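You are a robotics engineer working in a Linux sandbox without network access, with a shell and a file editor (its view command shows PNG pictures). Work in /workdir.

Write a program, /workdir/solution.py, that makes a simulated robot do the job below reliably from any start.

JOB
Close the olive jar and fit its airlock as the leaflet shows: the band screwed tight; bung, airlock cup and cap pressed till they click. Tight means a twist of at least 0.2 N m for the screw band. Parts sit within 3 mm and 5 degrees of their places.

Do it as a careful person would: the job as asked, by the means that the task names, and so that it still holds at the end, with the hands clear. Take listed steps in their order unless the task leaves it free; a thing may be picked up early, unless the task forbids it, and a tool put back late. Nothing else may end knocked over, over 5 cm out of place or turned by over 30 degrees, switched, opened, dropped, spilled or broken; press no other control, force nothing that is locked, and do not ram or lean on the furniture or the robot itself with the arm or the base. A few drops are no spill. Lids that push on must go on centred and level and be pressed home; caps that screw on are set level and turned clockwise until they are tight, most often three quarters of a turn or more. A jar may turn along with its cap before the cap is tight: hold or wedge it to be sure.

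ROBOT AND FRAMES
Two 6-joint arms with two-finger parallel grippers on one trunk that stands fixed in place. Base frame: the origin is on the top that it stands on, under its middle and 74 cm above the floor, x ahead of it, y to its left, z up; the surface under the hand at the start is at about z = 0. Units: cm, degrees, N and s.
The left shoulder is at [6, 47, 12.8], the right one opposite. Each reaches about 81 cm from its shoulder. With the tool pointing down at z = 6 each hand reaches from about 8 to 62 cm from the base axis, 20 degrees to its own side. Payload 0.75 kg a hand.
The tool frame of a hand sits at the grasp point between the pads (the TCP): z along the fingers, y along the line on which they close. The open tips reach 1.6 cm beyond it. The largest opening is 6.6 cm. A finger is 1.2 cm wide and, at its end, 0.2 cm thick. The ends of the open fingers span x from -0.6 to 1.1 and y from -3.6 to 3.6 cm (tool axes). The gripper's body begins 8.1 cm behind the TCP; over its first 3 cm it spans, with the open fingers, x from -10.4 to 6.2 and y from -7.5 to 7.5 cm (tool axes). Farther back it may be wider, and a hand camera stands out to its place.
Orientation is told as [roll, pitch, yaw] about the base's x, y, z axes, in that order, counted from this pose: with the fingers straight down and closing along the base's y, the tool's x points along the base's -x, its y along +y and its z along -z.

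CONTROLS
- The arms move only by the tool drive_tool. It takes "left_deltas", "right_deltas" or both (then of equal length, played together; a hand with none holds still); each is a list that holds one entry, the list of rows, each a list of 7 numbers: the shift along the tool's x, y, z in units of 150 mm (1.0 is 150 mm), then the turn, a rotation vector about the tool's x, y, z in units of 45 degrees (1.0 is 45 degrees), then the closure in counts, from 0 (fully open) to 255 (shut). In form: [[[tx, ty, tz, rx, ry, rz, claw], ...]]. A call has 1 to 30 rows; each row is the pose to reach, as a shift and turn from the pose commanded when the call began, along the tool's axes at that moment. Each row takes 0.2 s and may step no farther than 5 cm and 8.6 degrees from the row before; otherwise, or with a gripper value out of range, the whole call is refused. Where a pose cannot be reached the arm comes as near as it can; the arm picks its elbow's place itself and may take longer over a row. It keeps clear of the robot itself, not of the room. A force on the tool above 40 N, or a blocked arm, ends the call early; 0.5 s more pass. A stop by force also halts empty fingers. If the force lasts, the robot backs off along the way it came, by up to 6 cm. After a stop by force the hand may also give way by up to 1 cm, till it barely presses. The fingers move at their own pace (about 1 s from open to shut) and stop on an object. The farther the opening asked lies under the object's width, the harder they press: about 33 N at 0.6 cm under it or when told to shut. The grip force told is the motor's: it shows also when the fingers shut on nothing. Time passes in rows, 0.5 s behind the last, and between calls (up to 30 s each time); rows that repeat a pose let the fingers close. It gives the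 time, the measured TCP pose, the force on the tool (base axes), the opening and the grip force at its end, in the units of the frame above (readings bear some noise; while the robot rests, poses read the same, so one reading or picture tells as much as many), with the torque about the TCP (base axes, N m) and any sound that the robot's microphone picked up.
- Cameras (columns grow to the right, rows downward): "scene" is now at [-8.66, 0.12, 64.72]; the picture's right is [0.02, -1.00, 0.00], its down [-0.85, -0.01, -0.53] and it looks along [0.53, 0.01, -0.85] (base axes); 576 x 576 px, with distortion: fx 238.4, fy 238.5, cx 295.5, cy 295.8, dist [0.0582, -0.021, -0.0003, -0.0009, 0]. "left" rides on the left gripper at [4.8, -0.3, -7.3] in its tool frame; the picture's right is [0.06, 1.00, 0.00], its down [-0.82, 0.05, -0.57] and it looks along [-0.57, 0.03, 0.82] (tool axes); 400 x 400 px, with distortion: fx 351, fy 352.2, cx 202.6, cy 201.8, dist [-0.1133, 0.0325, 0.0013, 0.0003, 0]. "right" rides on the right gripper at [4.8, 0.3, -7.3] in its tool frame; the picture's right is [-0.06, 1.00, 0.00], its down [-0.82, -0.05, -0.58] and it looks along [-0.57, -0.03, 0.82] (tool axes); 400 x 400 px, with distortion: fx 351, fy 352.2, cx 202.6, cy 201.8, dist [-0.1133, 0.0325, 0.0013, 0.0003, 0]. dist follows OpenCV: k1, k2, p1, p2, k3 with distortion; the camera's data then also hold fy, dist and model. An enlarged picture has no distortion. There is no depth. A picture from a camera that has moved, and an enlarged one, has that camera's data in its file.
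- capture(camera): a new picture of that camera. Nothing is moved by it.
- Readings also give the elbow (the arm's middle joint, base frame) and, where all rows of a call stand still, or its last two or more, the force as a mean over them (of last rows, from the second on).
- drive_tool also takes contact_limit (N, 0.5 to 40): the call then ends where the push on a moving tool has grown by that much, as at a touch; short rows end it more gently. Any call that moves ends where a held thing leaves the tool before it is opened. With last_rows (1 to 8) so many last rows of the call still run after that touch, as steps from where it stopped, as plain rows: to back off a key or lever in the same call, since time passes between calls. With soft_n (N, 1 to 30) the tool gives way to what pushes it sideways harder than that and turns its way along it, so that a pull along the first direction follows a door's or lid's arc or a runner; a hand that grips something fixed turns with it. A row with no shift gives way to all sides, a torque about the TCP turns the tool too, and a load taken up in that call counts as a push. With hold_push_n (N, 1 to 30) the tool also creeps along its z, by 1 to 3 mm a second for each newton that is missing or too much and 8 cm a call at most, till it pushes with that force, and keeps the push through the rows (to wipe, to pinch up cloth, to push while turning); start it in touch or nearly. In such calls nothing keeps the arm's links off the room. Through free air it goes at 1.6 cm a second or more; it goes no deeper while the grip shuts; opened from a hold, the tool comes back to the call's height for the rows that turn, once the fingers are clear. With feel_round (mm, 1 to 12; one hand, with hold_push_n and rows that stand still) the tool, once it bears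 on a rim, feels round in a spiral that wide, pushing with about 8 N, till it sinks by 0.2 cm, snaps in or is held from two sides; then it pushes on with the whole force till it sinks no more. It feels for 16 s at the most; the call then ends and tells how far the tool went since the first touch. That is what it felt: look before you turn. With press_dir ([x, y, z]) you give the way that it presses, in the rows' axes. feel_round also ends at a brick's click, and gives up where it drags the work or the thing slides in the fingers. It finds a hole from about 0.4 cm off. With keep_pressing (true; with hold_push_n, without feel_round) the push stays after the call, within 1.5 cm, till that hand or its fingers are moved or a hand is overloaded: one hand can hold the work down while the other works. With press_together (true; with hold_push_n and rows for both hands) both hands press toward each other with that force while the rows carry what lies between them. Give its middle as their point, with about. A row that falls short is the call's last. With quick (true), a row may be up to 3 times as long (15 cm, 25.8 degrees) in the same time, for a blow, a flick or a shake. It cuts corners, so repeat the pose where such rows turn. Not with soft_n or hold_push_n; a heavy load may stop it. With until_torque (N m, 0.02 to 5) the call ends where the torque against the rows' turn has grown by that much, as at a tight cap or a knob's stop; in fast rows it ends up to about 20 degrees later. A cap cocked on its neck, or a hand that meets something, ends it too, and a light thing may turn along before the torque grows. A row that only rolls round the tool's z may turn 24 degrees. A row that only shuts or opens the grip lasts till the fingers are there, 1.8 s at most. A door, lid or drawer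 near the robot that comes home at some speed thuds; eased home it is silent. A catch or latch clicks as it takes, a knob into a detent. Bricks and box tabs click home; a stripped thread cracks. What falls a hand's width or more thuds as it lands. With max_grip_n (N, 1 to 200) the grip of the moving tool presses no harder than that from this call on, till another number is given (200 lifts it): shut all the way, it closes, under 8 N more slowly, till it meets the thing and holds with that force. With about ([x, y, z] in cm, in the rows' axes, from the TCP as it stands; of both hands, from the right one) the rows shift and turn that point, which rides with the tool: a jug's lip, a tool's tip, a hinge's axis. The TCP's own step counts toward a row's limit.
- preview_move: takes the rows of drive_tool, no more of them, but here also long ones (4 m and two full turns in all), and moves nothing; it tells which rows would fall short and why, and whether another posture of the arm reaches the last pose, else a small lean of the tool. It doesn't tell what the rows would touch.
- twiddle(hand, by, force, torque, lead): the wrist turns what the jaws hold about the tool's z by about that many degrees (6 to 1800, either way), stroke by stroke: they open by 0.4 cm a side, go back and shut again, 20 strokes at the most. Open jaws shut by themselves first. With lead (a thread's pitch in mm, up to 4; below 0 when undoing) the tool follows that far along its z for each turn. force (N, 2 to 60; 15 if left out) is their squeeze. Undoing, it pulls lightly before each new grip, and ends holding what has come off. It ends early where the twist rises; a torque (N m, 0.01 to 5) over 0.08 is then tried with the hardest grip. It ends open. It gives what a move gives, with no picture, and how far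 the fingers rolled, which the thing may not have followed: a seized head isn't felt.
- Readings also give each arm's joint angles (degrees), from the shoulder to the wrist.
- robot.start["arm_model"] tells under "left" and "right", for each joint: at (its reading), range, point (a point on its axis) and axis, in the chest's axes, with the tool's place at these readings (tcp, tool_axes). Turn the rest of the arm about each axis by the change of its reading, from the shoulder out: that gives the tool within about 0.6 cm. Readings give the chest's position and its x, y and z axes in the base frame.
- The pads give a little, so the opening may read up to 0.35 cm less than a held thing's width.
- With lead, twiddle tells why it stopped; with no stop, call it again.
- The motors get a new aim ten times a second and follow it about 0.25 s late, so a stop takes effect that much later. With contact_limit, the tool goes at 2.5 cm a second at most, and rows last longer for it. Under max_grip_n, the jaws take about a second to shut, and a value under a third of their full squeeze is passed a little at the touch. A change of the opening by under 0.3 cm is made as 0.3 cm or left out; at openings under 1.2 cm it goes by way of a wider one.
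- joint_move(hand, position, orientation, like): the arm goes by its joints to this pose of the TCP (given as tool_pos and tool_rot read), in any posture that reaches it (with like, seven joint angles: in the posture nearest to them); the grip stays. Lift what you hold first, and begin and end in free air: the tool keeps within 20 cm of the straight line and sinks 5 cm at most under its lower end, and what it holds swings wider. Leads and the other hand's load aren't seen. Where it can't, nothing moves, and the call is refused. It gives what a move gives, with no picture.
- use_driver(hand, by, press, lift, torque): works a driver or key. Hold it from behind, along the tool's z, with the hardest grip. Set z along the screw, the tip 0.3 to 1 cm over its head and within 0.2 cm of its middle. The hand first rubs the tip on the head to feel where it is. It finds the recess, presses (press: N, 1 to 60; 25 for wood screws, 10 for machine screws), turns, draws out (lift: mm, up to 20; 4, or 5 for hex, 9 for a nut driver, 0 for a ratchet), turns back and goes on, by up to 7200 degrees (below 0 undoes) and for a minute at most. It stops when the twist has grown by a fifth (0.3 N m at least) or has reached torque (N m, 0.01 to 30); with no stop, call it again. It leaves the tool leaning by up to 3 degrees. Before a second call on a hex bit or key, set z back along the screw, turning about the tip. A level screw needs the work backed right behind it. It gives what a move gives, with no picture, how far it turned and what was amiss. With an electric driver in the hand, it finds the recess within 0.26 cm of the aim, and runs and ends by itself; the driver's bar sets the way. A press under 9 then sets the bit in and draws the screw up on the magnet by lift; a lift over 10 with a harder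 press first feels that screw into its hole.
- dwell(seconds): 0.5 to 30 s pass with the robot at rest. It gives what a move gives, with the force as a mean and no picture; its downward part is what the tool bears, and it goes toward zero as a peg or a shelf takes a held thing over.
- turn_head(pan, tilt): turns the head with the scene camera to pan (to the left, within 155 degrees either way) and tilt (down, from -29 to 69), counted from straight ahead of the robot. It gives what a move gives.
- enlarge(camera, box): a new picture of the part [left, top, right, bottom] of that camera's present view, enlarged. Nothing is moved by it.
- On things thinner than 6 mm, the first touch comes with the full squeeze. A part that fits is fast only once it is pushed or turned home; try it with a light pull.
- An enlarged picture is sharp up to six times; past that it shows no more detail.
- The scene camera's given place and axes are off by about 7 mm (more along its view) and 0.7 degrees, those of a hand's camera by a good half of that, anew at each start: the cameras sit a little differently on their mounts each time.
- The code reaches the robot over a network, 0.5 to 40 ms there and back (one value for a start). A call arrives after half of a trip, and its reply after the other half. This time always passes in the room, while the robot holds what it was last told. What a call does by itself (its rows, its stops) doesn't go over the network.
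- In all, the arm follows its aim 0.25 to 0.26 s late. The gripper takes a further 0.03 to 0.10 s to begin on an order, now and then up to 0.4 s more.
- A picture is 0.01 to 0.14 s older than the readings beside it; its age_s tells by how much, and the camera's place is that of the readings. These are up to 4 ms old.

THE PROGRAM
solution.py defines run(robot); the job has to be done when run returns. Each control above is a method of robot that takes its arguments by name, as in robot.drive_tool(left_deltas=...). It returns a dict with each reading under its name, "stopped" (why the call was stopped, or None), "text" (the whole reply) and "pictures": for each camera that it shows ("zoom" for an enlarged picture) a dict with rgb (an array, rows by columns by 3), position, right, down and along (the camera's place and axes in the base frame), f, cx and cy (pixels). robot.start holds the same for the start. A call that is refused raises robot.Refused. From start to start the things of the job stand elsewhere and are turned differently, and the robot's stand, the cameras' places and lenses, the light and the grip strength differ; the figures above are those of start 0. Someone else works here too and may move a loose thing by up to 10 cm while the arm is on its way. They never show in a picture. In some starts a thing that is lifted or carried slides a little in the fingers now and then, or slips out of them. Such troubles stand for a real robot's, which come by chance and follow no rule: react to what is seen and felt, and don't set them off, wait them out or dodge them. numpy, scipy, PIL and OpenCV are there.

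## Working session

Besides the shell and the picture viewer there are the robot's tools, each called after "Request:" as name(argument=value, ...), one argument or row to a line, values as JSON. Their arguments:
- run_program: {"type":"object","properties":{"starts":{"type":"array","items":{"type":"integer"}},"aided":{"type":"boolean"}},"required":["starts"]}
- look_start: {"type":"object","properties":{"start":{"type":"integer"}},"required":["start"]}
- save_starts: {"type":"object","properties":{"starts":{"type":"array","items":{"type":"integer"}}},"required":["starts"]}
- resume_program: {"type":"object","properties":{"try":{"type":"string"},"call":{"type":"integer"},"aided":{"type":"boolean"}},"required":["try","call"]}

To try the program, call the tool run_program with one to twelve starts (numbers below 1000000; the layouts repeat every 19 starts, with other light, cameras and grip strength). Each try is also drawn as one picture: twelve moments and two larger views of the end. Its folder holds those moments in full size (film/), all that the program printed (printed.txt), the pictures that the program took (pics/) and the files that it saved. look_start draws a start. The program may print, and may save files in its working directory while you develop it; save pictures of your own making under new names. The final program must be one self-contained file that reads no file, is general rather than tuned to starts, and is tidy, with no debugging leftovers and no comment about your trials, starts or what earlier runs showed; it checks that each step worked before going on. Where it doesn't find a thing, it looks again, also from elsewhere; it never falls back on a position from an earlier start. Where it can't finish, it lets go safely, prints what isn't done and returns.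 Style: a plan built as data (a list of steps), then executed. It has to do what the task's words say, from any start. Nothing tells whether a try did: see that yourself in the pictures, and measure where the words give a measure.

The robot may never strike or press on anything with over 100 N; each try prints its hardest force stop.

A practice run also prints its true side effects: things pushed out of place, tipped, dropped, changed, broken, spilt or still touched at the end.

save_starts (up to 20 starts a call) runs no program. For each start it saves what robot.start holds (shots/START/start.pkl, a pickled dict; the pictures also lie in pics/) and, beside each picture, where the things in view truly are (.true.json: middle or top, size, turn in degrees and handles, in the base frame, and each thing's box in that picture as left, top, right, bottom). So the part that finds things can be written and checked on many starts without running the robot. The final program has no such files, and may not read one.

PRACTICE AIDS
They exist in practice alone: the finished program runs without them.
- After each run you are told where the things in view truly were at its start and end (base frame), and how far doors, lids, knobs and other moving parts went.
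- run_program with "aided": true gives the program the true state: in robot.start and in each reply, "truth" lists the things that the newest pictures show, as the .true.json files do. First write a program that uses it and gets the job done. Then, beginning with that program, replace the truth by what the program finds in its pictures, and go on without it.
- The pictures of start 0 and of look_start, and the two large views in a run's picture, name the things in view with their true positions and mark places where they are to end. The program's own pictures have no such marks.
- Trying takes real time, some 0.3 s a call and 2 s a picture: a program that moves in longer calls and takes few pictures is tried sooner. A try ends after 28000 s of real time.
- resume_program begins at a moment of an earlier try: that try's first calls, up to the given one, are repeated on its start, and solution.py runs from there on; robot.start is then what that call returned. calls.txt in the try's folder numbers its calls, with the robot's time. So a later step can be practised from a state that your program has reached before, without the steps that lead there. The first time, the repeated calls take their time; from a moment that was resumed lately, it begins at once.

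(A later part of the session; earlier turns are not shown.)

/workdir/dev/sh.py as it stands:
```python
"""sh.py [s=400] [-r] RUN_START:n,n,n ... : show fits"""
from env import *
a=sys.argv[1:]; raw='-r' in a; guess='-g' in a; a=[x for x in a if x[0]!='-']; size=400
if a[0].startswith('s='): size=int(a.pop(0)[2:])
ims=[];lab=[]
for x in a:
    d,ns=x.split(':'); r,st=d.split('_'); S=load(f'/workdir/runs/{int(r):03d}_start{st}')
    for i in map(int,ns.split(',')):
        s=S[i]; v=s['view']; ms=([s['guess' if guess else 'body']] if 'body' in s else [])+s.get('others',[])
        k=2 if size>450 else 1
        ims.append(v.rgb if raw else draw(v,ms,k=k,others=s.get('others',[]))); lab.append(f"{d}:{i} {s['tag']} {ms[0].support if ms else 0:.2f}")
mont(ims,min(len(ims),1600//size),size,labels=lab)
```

```bash
cd /workdir/dev; python3 sh.py s=400 35_3:173,174,176,180 35_7:0 >/dev/null; grep -n -E "fit#.*float" ../runs/035_start7/log.txt | cut -c1-150 | sed -n 5,22p; python3 sh.py s=400 35_3:173,174,176,180
```

```text
391:[399 828]   fit#227 float moved [-0.07  0.06  0.06] turn [ 0.17 -0.01 -0.01] at [ 38.82 -27.1    3.14] sup 0.98 fill 0.96 
395:[409 859]   fit#228 float moved [ 0.19 -0.35  0.19] turn [-1.5   0.02  0.  ] at [20.42  9.92  0.19] sup 0.99 fill 0.97 
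396:[411 862]   fit#229 float moved [0.13 0.11 0.07] turn [-0.04  0.2   0.  ] at [20.55 10.28  0.14] sup 0.96 fill 0.97 
397:[413 865]   fit#230 float moved [-0.02  0.02 -0.02] turn [-0.01 -0.02 -0.  ] at [20.55 10.3   0.12] sup 0.95 fill 0.97 
398:[417 870]   fit#231 float moved [-0.11 -0.12  0.04] turn [-0.85 -0.37 -0.  ] at [20.28 10.69  3.79] sup 1.00 fill 0.93 
401:[419 874]   fit#232 float moved [ 0.03 -0.   -0.02] turn [-0.1   0.11 -0.01] at [36.11  4.18 31.01] sup 1.00 fill 0.89 
405:[422 880]   fit#234 float moved [-0.01 -0.04 -0.03] turn [-0.08  0.07 -0.  ] at [41.27  2.99 26.58] sup 1.00 fill 0.80 
408:[424 883]   fit#236 float moved [0.01 0.04 0.03] turn [ 0.14 -0.13  0.  ] at [41.23  3.25 25.47] sup 1.00 fill 0.81 
412:[426 886]   fit#238 float moved [-0.02  0.04  0.04] turn [0.28 0.32 0.01] at [41.06  3.23 22.12] sup 1.00 fill 0.59 rel [ 0.65 -0.91 -0.02]
417:[430 892]   fit#240 float moved [ 0.03 -0.05 -0.04] turn [-0.36 -0.23  0.  ] at [41.27  3.18 27.08] sup 1.00 fill 0.82 
420:[434 899]   fit#242 float moved [ 0.02 -0.02 -0.05] turn [0.07 0.06 0.  ] at [41.25  3.21 25.7 ] sup 1.00 fill 0.82 
423:[440 911]   fit#244 float moved [-0.05  0.02 -0.02] turn [ 0.1   0.04 -0.  ] at [41.2   3.16 25.11] sup 1.00 fill 0.80 
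427:[442 914]   fit#246 float moved [ 0.04 -0.    0.07] turn [-0.04 -0.18 -0.  ] at [41.19  3.02 22.45] sup 0.97 fill 0.65 rel [ 0.42 -0.5  -0.01]
432:[447 922]   fit#248 float moved [ 0.   -0.01 -0.03] turn [-0.11  0.06  0.  ] at [41.14  3.13 26.46] sup 1.00 fill 0.80 
435:[450 928]   fit#250 float moved [-0.02 -0.01  0.02] turn [-0.05  0.04 -0.  ] at [41.29  3.18 25.48] sup 1.00 fill 0.80 
439:[452 931]   fit#252 float moved [ 0.   -0.01  0.02] turn [ 0.14  0.06 -0.  ] at [41.3   3.05 22.06] sup 1.00 fill 0.60 rel [ 0.45 -0.49 -0.02]
445:[457 937]   fit#254 float moved [ 0.19 -0.33  0.01] turn [-0.8  -0.84  0.  ] at [41.41  2.85 20.46] sup 0.99 fill 0.90 rel [-0.51  0.64 -0.  ]
450:[459 940]   fit#256 float moved [ 0.19 -0.32  0.02] turn [-0.67 -0.72  0.  ] at [41.41  2.86 20.46] sup 0.98 fill 0.89 rel [-0.47  0.58 -0.  ]
```

View /workdir/m1.png

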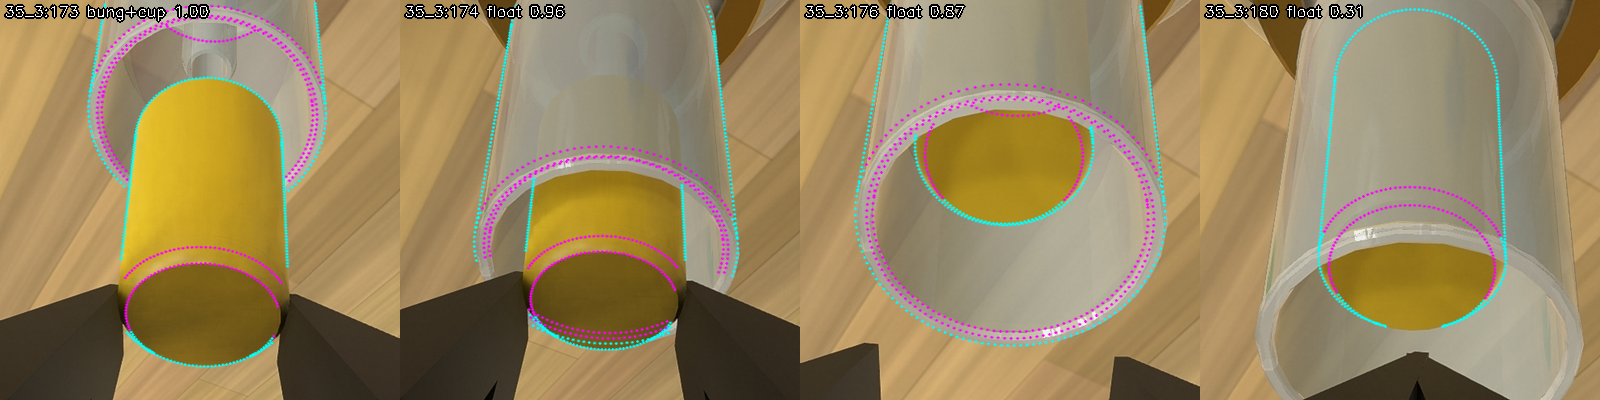

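```bash
cd /workdir/runs; for s in 1 2 8 9; do echo == $s; grep -E "JAR|TROUBLE|STROKE|\] (screw|put|click|flatten|centre) " 035_start$s/log.txt | sed -E 's/TRUE.*JAR/JAR/' | cut -c1-170; done
```

```text
== 1
[3 6]    JAR [28.0, 5.3, 8.3, -153.0, 0]
[8 6] put weight
[37 85] put seal
[67 135] flatten seal
[103 191] put lid
[130 237] put band
[152 285]    JAR [27.9, 5.3, 8.3, -153.0, 0]
[156 292] screw band
[166 315] STROKE q6 -54.5 p [27.18  4.38 17.96] F [-1.5, -3.8, 5.6] [-0.03, -0.23, 3.31] M [-0.5, -1.04, 0.1] w 5.74 29.5
[177 338] STROKE q6 -56.0 p [26.87  4.35 17.87] F [-3.6, -4.1, 8.4] [1.56, -3.64, 5.49] M [-0.04, -0.52, 0.04] w 5.93 33.1
[184 349]    JAR [27.6, 5.6, 8.3, -158.0, 0]
[190 363] STROKE q6 -55.2 p [26.89  4.8  17.66] F [-3.1, -2.9, 7.6] [-0.64, 1.06, 1.33] M [-0.32, -0.82, 0.08] w 5.78 30.4
[199 379]    JAR [27.6, 5.7, 8.3, -160.0, 0]
[207 398] STROKE q6 -55.8 p [26.57  4.71 17.37] F [-3.5, -4.1, 5.8] [0.84, -1.37, 6.89] M [-0.25, -0.69, 0.08] w 5.74 29.7
[214 409]    JAR [27.4, 5.9, 8.3, -163.0, 0]
[220 423] STROKE q6 -55.6 p [26.33  4.8  17.39] F [-3.5, -5.8, 6.7] [1.76, -3.2, 8.11] M [-0.37, -0.67, 0.09] w 5.93 32.7
[228 437]    JAR [27.2, 6.1, 8.3, -166.0, 0]
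[236 454] STROKE q6 -10.0 p [26.32  5.05 17.44] F [-1.7, 4.1, -3.6] [1.5, -2.65, 6.39] M [-0.24, -0.18, -0.41] w 5.7 30.4
[244 465]    JAR [27.1, 6.3, 8.3, -169.0, 0]
[250 474] STROKE q6 47.2 p [26.75  5.27 17.54] F [1.0, 0.5, -1.9] [2.27, -3.91, 9.74] M [-0.18, 0.05, -0.27] w 5.74 32.1
[253 477] put bung
[287 544] click bung
[295 558] put cup
[329 627] click cup
[345 653] put float
[385 731] centre float
[387 734] put cap
[411 779] click cap
== 2
[3 6]    JAR [28.8, -4.4, 8.3, -92.0, 0]
[8 6] put weight
[33 81] put seal
[63 132] flatten seal
[76 153] put lid
[101 208] put band
[129 263] screw band
[142 297] STROKE q6 52.1 p [29.04 -3.64 17.7 ] F [4.4, -3.9, 10.8] [0.16, -0.3, 5.72] M [0.74, 0.18, 0.13] w 5.72 33.3
[153 320] STROKE q6 51.6 p [29.21 -3.9  17.2 ] F [5.5, -4.0, 8.8] [2.19, 2.36, 3.97] M [0.5, 0.17, 0.1] w 5.8 30.8
[160 331]    JAR [28.8, -4.7, 8.3, -96.0, 0]
[166 346] STROKE q6 52.1 p [28.86 -4.03 17.18] F [4.9, -0.6, 12.4] [-0.79, -2.89, 1.48] M [0.42, 0.13, 0.1] w 5.76 30.5
[178 372] STROKE q6 52.3 p [29.26 -4.2  17.16] F [8.7, 2.3, 17.8] [2.63, 4.76, 10.29] M [0.18, 0.32, 0.11] w 5.81 32.7
[185 382]    JAR [28.8, -5.0, 8.3, -99.0, 0]
[192 399] STROKE q6 52.4 p [28.79 -4.29 17.11] F [3.1, -3.1, 7.6] [-0.06, -1.08, 2.44] M [0.79, 0.09, 0.08] w 5.74 30.9
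[204 423] STROKE q6 -5.4 p [28.96 -4.26 16.79] F [-3.1, -6.5, -8.0] [3.12, 3.76, 3.72] M [0.23, -0.25, -0.17] w 5.72 29.0
[211 433]    JAR [29.0, -5.6, 8.3, -106.0, 0]
[218 444] STROKE q6 -47.8 p [28.46 -4.53 17.39] F [-3.9, -7.3, -7.4] [2.21, 1.57, 3.05] M [0.34, -0.45, -0.2] w 5.89 33.0
[221 447] put bung
[223 454]    JAR [29.0, -5.7, 8.3, -107.0, 0]
[262 549] click bung
[272 566] put cup
[297 622]    JAR [29.0, -5.6, 8.3, -107.0, 0]
[306 638] click cup
[327 675] put float
[355 721] centre float
[357 724] put cap
[386 777] click cap
== 8
[3 4]    JAR [27.6, -8.0, 8.3, -98.0, 0]
[8 4] put weight
[35 76] put seal
[60 121] flatten seal
[69 135] put lid
[96 183] put band
[134 269]    JAR [27.5, -8.0, 8.3, -98.0, 0]
[138 275] screw band
[148 296] STROKE q6 52.5 p [28.24 -7.73 17.18] F [6.2, -3.1, 7.6] [2.57, 2.34, 3.63] M [0.72, 0.15, 0.14] w 5.71 29.0
[156 309]    JAR [27.4, -8.3, 8.3, -101.0, 0]
[162 323] STROKE q6 52.3 p [28.35 -7.95 17.22] F [8.7, 1.7, 11.8] [1.61, 3.15, 8.29] M [0.49, 0.08, 0.08] w 5.88 33.3
[169 333]    JAR [27.3, -8.4, 8.3, -104.0, 0]
[176 350] STROKE q6 52.5 p [28.17 -8.12 17.07] F [6.5, -2.3, 7.4] [2.32, 2.95, 9.37] M [0.64, 0.01, 0.09] w 5.71 30.1
[183 360]    JAR [27.2, -8.5, 8.3, -105.0, 0]
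[187 372] STROKE q6 51.6 p [28.02 -8.2  16.87] F [8.0, 0.6, 10.1] [-0.27, 1.07, 7.09] M [0.52, 0.18, 0.1] w 5.74 28.5
[194 383]    JAR [27.1, -8.5, 8.3, -105.0, 0]
[198 395] STROKE q6 52.8 p [28.06 -8.21 17.  ] F [9.8, 2.2, 13.0] [-0.42, -2.53, 2.31] M [0.45, 0.1, 0.06] w 5.88 32.8
[205 406]    JAR [27.1, -8.6, 8.3, -106.0, 0]
[209 415] STROKE q6 4.5 p [27.81 -7.89 16.82] F [-1.3, -0.2, -3.4] [-0.34, -2.03, 5.09] M [0.01, -0.15, -0.16] w 5.74 31.9
[216 424]    JAR [27.0, -8.6, 8.3, -106.0, 0]
[220 430] STROKE q6 -45.0 p [27.32 -7.84 16.93] F [-1.3, -1.4, -1.3] [1.41, 0.75, 5.09] M [0.11, -0.15, -0.43] w 5.88 32.5
[223 434] put bung
[225 441]    JAR [27.0, -8.7, 8.3, -105.0, 0]
[254 504] click bung
[269 527] put cup
[319 648] TROUBLE the left arm does not reach its goal
[332 668] put cup
[366 748] click cup
[375 763] put float
[400 804] centre float
[402 806] put cap
[428 847] click cap
== 9
[3 4]    JAR [30.5, 10.1, 8.3, 67.0, 0]
[8 4] put weight
[32 65] put seal
[55 105] flatten seal
[64 118] put lid
[68 128] TROUBLE the lid is not where it was expected
[76 135] put lid
[101 192] put band
[120 226]    JAR [30.4, 10.1, 8.3, 68.0, 0]
[125 232] screw band
[135 254] STROKE q6 -52.6 p [29.88  9.25 18.06] F [-2.7, -8.1, 11.4] [1.03, 0.05, 7.24] M [-0.04, -0.58, 0.06] w 5.8 32.0
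[142 265]    JAR [30.4, 10.1, 8.3, 67.0, 0]
[146 277] STROKE q6 -52.4 p [29.88  9.45 17.71] F [-3.0, -7.1, 10.5] [1.64, -1.21, 4.62] M [-0.19, -0.6, 0.04] w 5.86 33.0
[153 288]    JAR [30.3, 10.2, 8.3, 66.0, 0]
[157 300] STROKE q6 -52.7 p [29.88  9.54 17.8 ] F [-5.0, -4.6, 11.4] [0.99, -0.89, 6.46] M [-0.2, -0.92, 0.13] w 5.71 32.6
[164 310]    JAR [30.3, 10.3, 8.3, 64.0, 0]
[170 324] STROKE q6 -52.9 p [29.72  9.61 17.6 ] F [-2.7, -7.0, 8.9] [1.19, -0.5, 8.31] M [-0.26, -0.79, 0.07] w 5.89 32.9
[177 335]    JAR [30.2, 10.4, 8.3, 63.0, 0]
[181 347] STROKE q6 -52.6 p [29.73  9.68 17.54] F [-3.8, -4.6, 9.9] [1.54, -0.64, 8.49] M [-0.32, -0.77, 0.12] w 5.74 32.1
[192 368] STROKE q6 2.6 p [29.96  9.83 17.33] F [-0.9, 3.7, -2.7] [2.04, -2.42, 6.24] M [-0.12, -0.16, -0.27] w 5.74 30.4
[199 376]    JAR [30.1, 10.5, 8.3, 62.0, 0]
[203 383] STROKE q6 44.6 p [30.35 10.14 17.61] F [-1.2, 3.4, -5.9] [2.85, -4.06, 10.6] M [-0.11, -0.19, -0.52] w 5.89 33.3
[206 386] put bung
[208 394]    JAR [29.9, 10.5, 8.3, 64.0, 0]
[231 449]    JAR [30.0, 10.5, 8.3, 64.0, 0]
[235 456] click bung
[243 469] put cup
[291 566] click cup
[308 593] put float
[349 677] centre float
[351 680] put cap
[393 759] click cap
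```

```bash
cd /workdir/runs; for s in 7 13 8; do echo == $s; grep -B14 -A12 "does not reach" 035_start$s/log.txt | cut -c1-210; done
```

```text
== 7
[128 241]   fit#77 seal+lid moved [-0.01 -0.02 -0.02] turn [ 0. -0.  0.] at [40.45  4.26 -0.48] sup 0.95 fill 0.98 rel [0.05 0.03 0.  ]
[129 244] bear 1.56 0.0 went [-0.01 -0.04 -1.54] F [2.6, -2.3, 6.3]
[130 244]    TRUE seal [-0.1  0.  16.3] tilt 0; lid [ 0.   0.  17.2] tilt 0; band [ 0.   0.  16.8] tilt 0 yaw 169.0; JAR [40.8, 3.8, 8.3, -10.0, 0]
[130 244]   fit#78 band moved [ 0.07 -0.12  0.04] turn [-0.08  0.16 -0.  ] at [40.55  4.13 15.5 ] sup 0.81 fill 0.79 rel [-0.09  0.18 -0.  ]
[130 244]   fit#79 seal+lid moved [ 0.14 -0.16  0.03] turn [ 0.14 -0.15  0.  ] at [40.63  4.14 -0.45] sup 0.95 fill 0.95 rel [-0.04  0.02  0.  ]
[130 244] GAUGE band held [-0.04  0.02  0.68] slant 0.4 sup 0.81 w 5.8
[133 248] in_place band
[133 248] come_over band
[135 250]    TRUE weight [ 0.1  0.  14.4] tilt 0
[135 250]   fit#80 band moved [ 0.14 -0.1   0.71] turn [ 0.31  0.84 -0.  ] at [40.58  4.17 15.5 ] sup 0.95 fill 0.79 rel [ 0.1   0.01 -0.  ]
[135 250]   fit#81 seal+lid moved [ 0.19 -0.13  0.02] turn [ 0.16 -0.05  0.  ] at [40.65  4.18 -0.46] sup 0.97 fill 0.97 rel [-0.06  0.03  0.  ]
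[135 250] GAUGE band free [-0.06  0.03  0.69] slant 0.9 sup 0.95 w 6.6
[135 250] screw band
[137 258]   fit#82 band moved [ 0.94 -0.74  0.6 ] turn [ 0.7   0.82 -0.  ] at [41.37  3.53 16.04] sup 0.75 fill 0.66 
[137 258] TROUBLE the left arm does not reach its goal
[137 258] start_afresh 5
[145 265] SURVEY jar[39.91  3.08]s0:0.80 bung[ 25.45 -26.43]s0:0.99 cap[14.67 -2.89]s0:0.96 float[ 38.37 -26.92]s0:0.95 cup[ 13.07 -19.9 ]s90:0.86 fix 142
[145 265] put band
[145 265] in_place band
[145 265] come_over band
[147 285]   fit#86 seal+lid+band moved [ 0.91 -1.43  0.71] turn [ 0.01  0.01 -0.  ] at [41.36  2.83  0.23] sup 0.29 fill 0.85 
[147 285]   fit#87 seal+lid moved [ 0.1  -0.13 -0.13] turn [ 0.  0. -0.] at [40.55  4.13 -0.6 ] sup 0.29 fill 0.43 
[149 289]   fit#88 seal+lid+band moved [-0.02  0.46  0.44] turn [ 0.   -0.01  0.  ] at [41.34  3.29  0.67] sup 0.83 fill 0.85 
[150 289]   fit#89 band moved [-0.01  0.01  0.02] turn [ 0.28 -0.44  0.  ] at [41.34  3.3  15.96] sup 0.96 fill 0.86 rel [-0.11 -0.09 -0.  ]
[150 289]   fit#90 seal+lid moved [ 0.04 -0.04 -0.64] turn [ 0.07 -0.27  0.  ] at [41.46  3.27  0.03] sup 0.40 fill 0.97 rel [-0.05  0.06  0.  ]
[150 289] GAUGE band free [-0.    0.01  0.02] slant 0.5 sup 0.96 w 6.6
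[150 289] screw band
== 13
[113 220]   fit#95 seal+lid moved [-0.04 -0.01  0.02] turn [-0.   -0.01  0.  ] at [40.81  5.44 -0.06] sup 0.52 fill 0.73 rel [ 0.12 -0.07  0.  ]
[114 223] bear 1.27 0.0 went [ 0.02 -0.04 -1.07] F [3.4, -2.5, 4.0]
[115 223]    TRUE weight [-0.1  0.  14.4] tilt 0; band [-0.1  0.1 17. ] tilt 4 yaw 129.0
[115 223]   fit#96 band moved [-0.04 -0.05 -0.03] turn [-0.54 -1.54 -0.  ] at [40.94  5.27 16.04] sup 0.85 fill 0.81 rel [-0.59  0.32 -0.01]
[115 223]   fit#97 seal+lid moved [ 0.1  -0.15 -0.03] turn [ 0.19  0.28 -0.  ] at [40.83  5.35 -0.08] sup 0.68 fill 0.92 rel [ 0.03 -0.03  0.  ]
[115 223] GAUGE band held [ 0.13 -0.17  0.82] slant 1.7 sup 0.85 w 5.74
[118 228] in_place band
[118 228] come_over band
[120 230]    TRUE weight [-0.1  0.1 14.4] tilt 0; lid [-0.2  0.2 17.2] tilt 1; band [ 0.   0.  16.8] tilt 0 yaw 130.0
[120 230]   fit#98 band moved [0.15 0.01 0.63] turn [ 2.65  1.82 -0.  ] at [40.93  5.49 15.85] sup 0.92 fill 0.77 rel [ 0.39 -0.79 -0.03]
[120 230]   fit#99 seal+lid moved [ 0.05  0.07 -0.03] turn [-0.07  0.17  0.  ] at [40.81  5.49 -0.09] sup 0.74 fill 0.96 rel [ 0.07 -0.02  0.  ]
[120 230] GAUGE band free [ 0.07 -0.02  0.66] slant 3.2 sup 0.92 w 6.61
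[120 230] screw band
[123 240]   fit#100 band moved [ 1.19 -0.31  0.2 ] turn [ 3.71  1.29 -0.  ] at [41.98  5.19 16.07] sup 0.76 fill 0.72 
[123 240] TROUBLE the left arm does not reach its goal
[123 240] start_afresh 5
[128 247]    TRUE seal [-0.1  0.1 16.3] tilt 1
[131 247] SURVEY jar[42.38  5.14]s0:0.82 float[ 36.83 -22.26]s0:0.99 bung[ 54.88 -20.69]s0:0.98 cap[ 17.12 -23.74]s0:0.96 cup[27.03 15.46]s90:0.91 fix 142
[131 247] put band
[131 247] in_place band
[131 247] come_over band
[133 264]   fit#104 seal+lid+band moved [ 1.08 -1.06  1.08] turn [ 0.   -0.02  0.  ] at [41.89  4.38  1.02] sup 0.82 fill 0.81 
[136 269]   fit#105 seal+lid+band moved [ 0.07  0.12 -0.04] turn [-0. -0.  0.] at [41.96  4.49  0.98] sup 0.83 fill 0.86 
[137 269]   fit#106 band moved [-0.01 -0.    0.01] turn [-0.01 -0.1   0.  ] at [41.95  4.49 16.26] sup 0.92 fill 0.87 rel [-0.02  0.01 -0.  ]
[137 269]   fit#107 seal+lid moved [-0.1   0.11 -0.59] turn [-0.57 -0.44  0.  ] at [41.98  4.44  0.39] sup 0.78 fill 0.98 rel [ 0.09 -0.11  0.  ]
[137 269] GAUGE band free [ 0.09 -0.1   0.6 ] slant 0.7 sup 0.92 w 6.61
[137 269] screw band
== 8
[313 633]   fit#179 cup moved [-0.34  0.83  0.18] turn [-1.28 -1.06 -0.25] at [26.4  -7.29 19.58] sup 0.48 fill 0.94 rel [ 3.15 -8.73 -1.59]
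[313 633]   fit#180 cup moved [0.28 0.85 0.07] turn [-0.96 -1.72  0.62] at [27.78 -9.   19.19] sup 0.27 fill 0.91 rel [-4.5   8.16 -2.23]
[313 633]   fit#181 cup moved [-0.11  0.28  0.09] turn [-1.23  0.59  0.81] at [26.37 -7.48 19.86] sup 0.25 fill 0.93 rel [  5.37 -12.33  -4.14]
[313 633]   fit#182 cup moved [-0.08 -0.52  0.47] turn [ 0.88 -1.72  1.66] at [ 27.63 -10.72  19.75] sup 0.30 fill 0.94 rel [-6.04 13.12 -4.63]
[313 633]   fit#183 bung moved [-0.03  0.02  0.05] turn [-0.05  0.    0.  ] at [27.   -8.84  0.65] sup 0.68 fill 0.68 rel [-0.23  0.49  0.  ]
[313 633] GAUGE cup held [-0.26  0.51  0.64] slant 10.5 sup 0.78 w 3.47
[315 640] align left cup
[318 644]    TRUE cup [-0.1  1.7 23.6] tilt 9
[318 644]   fit#184 cup moved [-0.02 -0.02  0.01] turn [-1.22 -1.2  -0.01] at [26.46 -7.15 20.56] sup 0.65 fill 1.00 
[318 644]   fit#185 cup moved [-0.02 -0.02  0.01] turn [-1.23 -1.21 -0.01] at [26.46 -7.15 20.56] sup 0.65 fill 1.00 
[318 644]   fit#186 cup moved [-0.2   0.44 -0.07] turn [-5.42 -1.71  0.06] at [26.13 -6.49 20.61] sup 0.56 fill 1.00 
[318 644]   fit#187 cup moved [ 0.11 -0.29  0.13] turn [5.11 2.03 0.02] at [26.58 -7.51 20.54] sup 0.90 fill 1.00 
[318 644]   fit#188 bung moved [-0.63  0.24 -0.25] turn [ 0.77  0.6  -0.  ] at [26.21 -8.35  0.35] sup 0.93 fill 0.80 rel [0.16 1.11 0.  ]
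[319 648] TEXT left hand out of reach, approached as far as the arm can: row 1 (row 1: the arm can't take that pose from this posture; short by 2.0 cm and 3.0 degrees)
[319 648] TROUBLE the left arm does not reach its goal
[319 648] start_afresh 8
[321 650] set_down left cup
[325 661] STOP stopped in row 9 (left hand): the force on the tool changed by as much as was asked; the commanded pose now lies on the row's line, as far along as the tool got
[332 668] SURVEY jar[26.64 -9.1 ]s0:0.86 cap[ 18.36 -21.89]s0:0.97 float[ 25.93 -34.7 ]s0:0.96 cup[23.91 10.09]s90:0.94 fix 142
[332 668] put cup
[332 668] take left cup
[334 689]   fit#192 cup moved [ 0.99 -0.55 -0.32] turn [-0.02  1.23 -1.37] at [21.39  9.56  1.55] sup 0.97 fill 0.96 
[334 689]   fit#193 cup moved [-0.  0. -0.] turn [-0.    0.01 -0.  ] at [21.39  9.56  1.55] sup 0.97 fill 0.96 
[334 689]   fit#194 cup moved [-0. -0. -0.] turn [-0.03 -6.91 -0.01] at [21.39  9.56  1.56] sup 0.95 fill 0.96 
[334 689]   fit#195 cup moved [0. 0. 0.] turn [0.03 6.94 0.  ] at [21.39  9.56  1.55] sup 0.96 fill 0.96 
[334 689]   fit#196 cup moved [ 1.83 -0.06 -0.33] turn [0.01 1.87 0.02] at [30.24  9.47  1.11] sup 0.76 fill 0.91 
[334 689]   fit#197 cup moved [ 1.83 -0.06 -0.24] turn [-0.01  3.26  0.18] at [30.23  9.48  1.55] sup 0.70 fill 0.90 
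```

```bash
cd /workdir/runs; for s in 13 18; do echo == $s; grep -B24 -A42 "cap does not lie" 035_start$s/log.txt | grep -v "fit#.*bung+cup " | cut -c1-190; done
```

```text
== 13
[408 845]   fit#281 cap moved [-0.08 -0.04 -0.03] turn [-1.52 -0.33 -0.01] at [ 13.83 -15.47   2.72] sup 0.98 fill 0.98 
[408 845] approach left cap
[410 850]    TRUE cap [-5.5  1.6 34.2] tilt 3
[410 850]   fit#282 cap moved [ 0.03 -0.05 -0.03] turn [-0.04 -0.01  0.  ] at [36.23  6.27 34.14] sup 0.99 fill 0.93 
[410 850] align left cap
[413 855]    TRUE cap [-0.7  0.5 26.7] tilt 3
[413 855]   fit#284 cap moved [-0.03  0.01 -0.02] turn [ 0.05 -0.03  0.  ] at [40.92  5.11 26.65] sup 0.97 fill 0.95 
[418 864]    TRUE float [-0.1  0.1 22.1] tilt 0; cap [-0.3  0.2 25.2] tilt 11
[418 864]   fit#286 cap moved [0.02 0.02 0.22] turn [-6.83 -5.76 -0.01] at [41.5   4.71 25.2 ] sup 0.96 fill 0.98 
[419 867] bear 1.62 3.0 went [ 0.02 -0.02 -1.82] F [2.5, -2.4, 7.7]
[420 867]    TRUE seal [-0.1  0.1 16.3] tilt 0; cap [-0.2  0.1 24.7] tilt 0
[420 867]   fit#288 cap moved [-0.31 -0.16 -0.27] turn [ 0.7   1.01 -0.04] at [41.18  4.57 23.1 ] sup 0.14 fill 0.42 rel [-1.46  2.35 -0.17]
[420 867]   fit#289 cap moved [ 0.98 -0.29  0.59] turn [-7.43 -3.05 -0.39] at [42.51  4.35 23.97] sup 0.21 fill 0.81 rel [-4.52  6.04 -0.94]
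[420 867]   fit#290 cap moved [ 0.05 -0.09  1.34] turn [-2.73 -1.72  0.02] at [41.5   4.69 24.66] sup 0.99 fill 0.81 rel [ 0.56 -0.48 -0.01]
[420 867] GAUGE cap held [-0.06  0.02  0.23] slant 1.2 sup 0.99 w 4.03
[423 872] in_place cap
[423 872] come_over cap
[425 874]   fit#292 cap moved [-0.05 -0.01  1.09] turn [ 1.23  1.53 -0.  ] at [41.47  4.74 24.67] sup 0.94 fill 0.98 rel [ 0.74 -0.54 -0.01]
[425 874] GAUGE cap free [-0.02 -0.04  1.19] slant 1.8 sup 0.94 w 4.76
[425 874] TROUBLE the cap does not lie in its place
[425 874] start_afresh 12
[430 882]    TRUE bung [-0.1  0.1 18.4] tilt 0
[432 882]    TRUE lid [-0.1  0.1 17.2] tilt 0
[433 882] SURVEY jar[42.11  5.2 ]s0:0.78 fix 142
[433 882] put cap
[433 882] in_place cap
[433 882] come_over cap
[435 889]   fit#297 bung+cup+cap moved [-0.33  0.24  1.14] turn [ 0.02 -0.03  0.  ] at [41.22  4.97  0.75] sup 0.67 fill 0.91 
[438 894]   fit#298 bung+cup+cap moved [ 0.24 -0.11  0.01] turn [-0. -0.  0.] at [41.44  4.85  0.76] sup 0.88 fill 0.98 
[439 894]   fit#299 cap moved [ 0.05 -0.05  0.01] turn [ 1.3   1.45 -0.  ] at [41.47  4.82 24.75] sup 0.89 fill 0.98 rel [ 0.57 -0.51 -0.01]
[439 894] GAUGE cap free [ 0.03 -0.04  0.01] slant 1.9 sup 0.89 w 5.34
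[439 894] click cap
[439 894] come_over cap
[440 898] press left cap 8.0
[444 903]   fit#301 cap moved [ 0.05 -0.1  -0.04] turn [ 0.88  0.98 -0.  ] at [41.48  4.76 24.71] sup 0.92 fill 0.98 
[445 906] bear 1.72 8.0 went [-0.01 -0.03 -1.4 ] F [5.7, -5.7, 18.6]
[448 910] press left cap 12.0
[451 913]   fit#302 cap moved [-0.01  0.03  0.03] turn [ 0.24  0.24 -0.  ] at [41.46  4.8  24.73] sup 0.93 fill 0.98 
[452 916] TEXT heard: snap
[452 916] bear 1.92 12.0 went [-0.07  0.03 -1.66] F [9.9, -11.7, 25.7]
== 18
[428 867]    TRUE bung [ 0.   0.  18.4] tilt 0; cap [ 0.   0.  25.8] tilt 1
[428 867]   fit#233 cap moved [-0.04 -0.01 -0.02] turn [ 0.11  0.04 -0.  ] at [24.09  8.97 25.47] sup 0.97 fill 0.97 
[433 876]    TRUE seal [ 0.1  0.1 16.3] tilt 0; cap [ 0.  -0.2 25.9] tilt 1
[433 876]   fit#235 cap moved [ 0.03 -0.01  0.01] turn [-0.14 -0.03 -0.  ] at [24.09  8.79 25.61] sup 0.99 fill 0.97 
[434 878] bear 1.41 3.0 went [ 0.   -0.12 -1.43] F [0.8, -1.5, 7.7]
[435 878]    TRUE weight [ 0.1 -0.1 14.4] tilt 0; cup [ 0.   0.  21.4] tilt 0; cap [ 0.  -0.3 25.1] tilt 19
[435 878]   fit#237 cap moved [-0.13  0.06  0.02] turn [-2.5   3.51 -0.01] at [23.92  8.7  24.2 ] sup 0.31 fill 0.64 rel [ 1.53  1.18 -0.06]
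[435 878]   fit#238 cap moved [-0.14 -0.02  0.3 ] turn [9.49 0.02 0.04] at [23.95  8.75 24.49] sup 0.37 fill 0.70 rel [ 0.04 -3.91 -0.33]
[435 878]   fit#239 cap moved [ 0.36 -0.28  0.25] turn [ 2.52 -4.07 -1.09] at [24.44  8.53 24.43] sup 0.57 fill 0.78 rel [ 0.09 -5.68 -0.76]
[435 878]   fit#240 cap moved [ 0.03 -0.28 -0.04] turn [20.12 -4.07  2.91] at [24.22  8.5  24.17] sup 0.37 fill 0.78 rel [-4.22 -3.22 -0.63]
[435 878]   fit#241 cap moved [-0.   -0.01  0.61] turn [-6.2  -9.22 -2.8 ] at [24.09  8.83 24.77] sup 0.96 fill 0.80 rel [ 0.42 -7.37 -1.14]
[435 878] GAUGE cap held [-0.01 -0.1   0.53] slant 18.0 sup 0.96 w 4.19
[438 885] in_place cap
[438 885] come_over cap
[440 886]    TRUE cap [ 0.  -0.4 25.1] tilt 19
[440 886]   fit#243 cap moved [ 0.03 -0.13  0.15] turn [ 0.59 -3.7   0.  ] at [24.17  8.74 24.36] sup 0.44 fill 0.88 rel [-1.63 -0.12 -0.05]
[440 886]   fit#244 cap moved [ 0.03 -0.13  0.16] turn [ 0.93 -4.8   0.  ] at [24.18  8.75 24.36] sup 0.45 fill 0.88 rel [-2.1  -0.28 -0.09]
[440 886]   fit#245 cap moved [-0.07  0.02 -0.2 ] turn [13.46  0.01 -0.  ] at [24.02  9.02 24.94] sup 0.65 fill 0.86 rel [ 0.08 -5.91 -0.68]
[440 886]   fit#246 cap moved [ 0.03 -0.25 -0.37] turn [-1.82  0.95  0.35] at [24.11  8.8  24.78] sup 0.96 fill 0.97 rel [ 0.42 -7.6  -1.23]
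[440 886] GAUGE cap free [ 0.02 -0.06  0.58] slant 18.2 sup 0.96 w 5.08
[440 886] TROUBLE the cap does not lie in its place
[440 886] start_afresh 12
[445 895]    TRUE band [ 0.   0.  16.2] tilt 0 yaw 132.0
[448 895] SURVEY jar[22.76  9.95]s0:0.78 fix 142
[448 895] put cap
[448 895] in_place cap
[448 895] come_over cap
[450 909]   fit#251 bung+cup+cap moved [-0.22 -0.24  0.28] turn [ 0.03 -0.01  0.  ] at [23.88  8.63  0.5 ] sup 0.41 fill 0.85 
[453 914]   fit#253 bung+cup+cap moved [ 0.18  0.07 -0.13] turn [-0. -0.  0.] at [24.06  8.68  0.37] sup 0.49 fill 0.96 
[454 914]   fit#255 cap moved [-0.02  0.1   0.43] turn [10.4  -1.73  0.  ] at [24.06  8.89 24.78] sup 0.75 fill 0.94 rel [-0.73 -4.61 -0.41]
[454 914]   fit#256 cap moved [-0.03  0.1   0.5 ] turn [12.96 -1.2   0.  ] at [24.04  8.91 24.86] sup 0.78 fill 0.94 rel [-0.49 -5.73 -0.63]
[454 914]   fit#257 cap moved [ 0.    0.07 -0.45] turn [13.49 -0.14  0.  ] at [24.06  8.89 24.84] sup 0.79 fill 0.94 rel [-0.06 -5.92 -0.68]
[454 914]   fit#258 cap moved [ 0.06 -0.09 -0.52] turn [-1.56  1.35  0.49] at [24.1   8.78 24.78] sup 0.94 fill 0.98 rel [ 0.57 -7.82 -1.26]
[454 914] GAUGE cap free [0.04 0.1  0.43] slant 18.5 sup 0.94 w 5.68
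[454 914] take left cap
[456 921]   fit#260 cap moved [-0.36 -0.1  -0.  ] turn [-0.08  0.28  0.09] at [23.73  8.68 24.78] sup 0.95 fill 0.97 
[458 924]   fit#261 cap moved [ 0.04 -0.04 -0.07] turn [-0.64 -0.06 -0.  ] at [23.78  8.63 24.71] sup 0.94 fill 0.97 
[460 926]   fit#262 cap moved [0.09 0.08 0.01] turn [0.03 0.5  0.16] at [23.87  8.71 24.72] sup 0.94 fill 0.97 
[462 928]   fit#263 cap moved [-0.03 -0.03  0.02] turn [ 0.27 -0.06 -0.03] at [23.84  8.69 24.74] sup 0.95 fill 0.97 
[466 934]    TRUE float [ 0.1  0.  22.1] tilt 0; cap [ 0.   0.  30.5] tilt 18
[466 934]   fit#264 cap moved [0.15 0.15 0.03] turn [-1.48  0.03  0.06] at [23.87  9.12 30.1 ] sup 0.98 fill 0.96 
[466 934] approach left cap
[468 937]    TRUE cap [-4.8  1.6 33.8] tilt 1
[468 937]   fit#265 cap moved [-0.07 -0.01 -0.04] turn [ 0.29 -0.22  0.  ] at [19.43 10.7  33.44] sup 0.97 fill 0.97 
[468 937] align left cap
[471 942]    TRUE lid [ 0.   0.  17.2] tilt 0; cap [ 0.1 -0.4 27.1] tilt 0
[471 942]   fit#267 cap moved [0.03 0.01 0.02] turn [ 0.03 -0.04 -0.  ] at [24.24  8.64 26.82] sup 0.97 fill 0.97 
[473 944]    TRUE cap [ 0.  0. 26.] tilt 2
[473 944]   fit#269 cap moved [-0.   -0.01 -0.  ] turn [ 0.02  0.02 -0.  ] at [24.09  9.1  25.7 ] sup 0.96 fill 0.97 
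[474 947] bear 1.42 3.0 went [-0.04 -0.11 -1.43] F [2.4, -2.5, 8.8]
[475 947]    TRUE bung [ 0.   0.  18.4] tilt 0; cap [-0.1  0.1 24.7] tilt 0
[475 947]   fit#271 cap moved [-0.03  0.1   0.13] turn [1.15 0.73 0.01] at [24.02  9.11 24.4 ] sup 0.95 fill 0.97 rel [ 0.28 -0.6  -0.01]
[475 947] GAUGE cap held [-0.06  0.06  0.27] slant 1.3 sup 0.95 w 4.03
[478 951] in_place cap
[478 951] come_over cap
[480 953]    TRUE seal [ 0.1  0.1 16.3] tilt 0; cap [-0.1  0.  24.7] tilt 0
```

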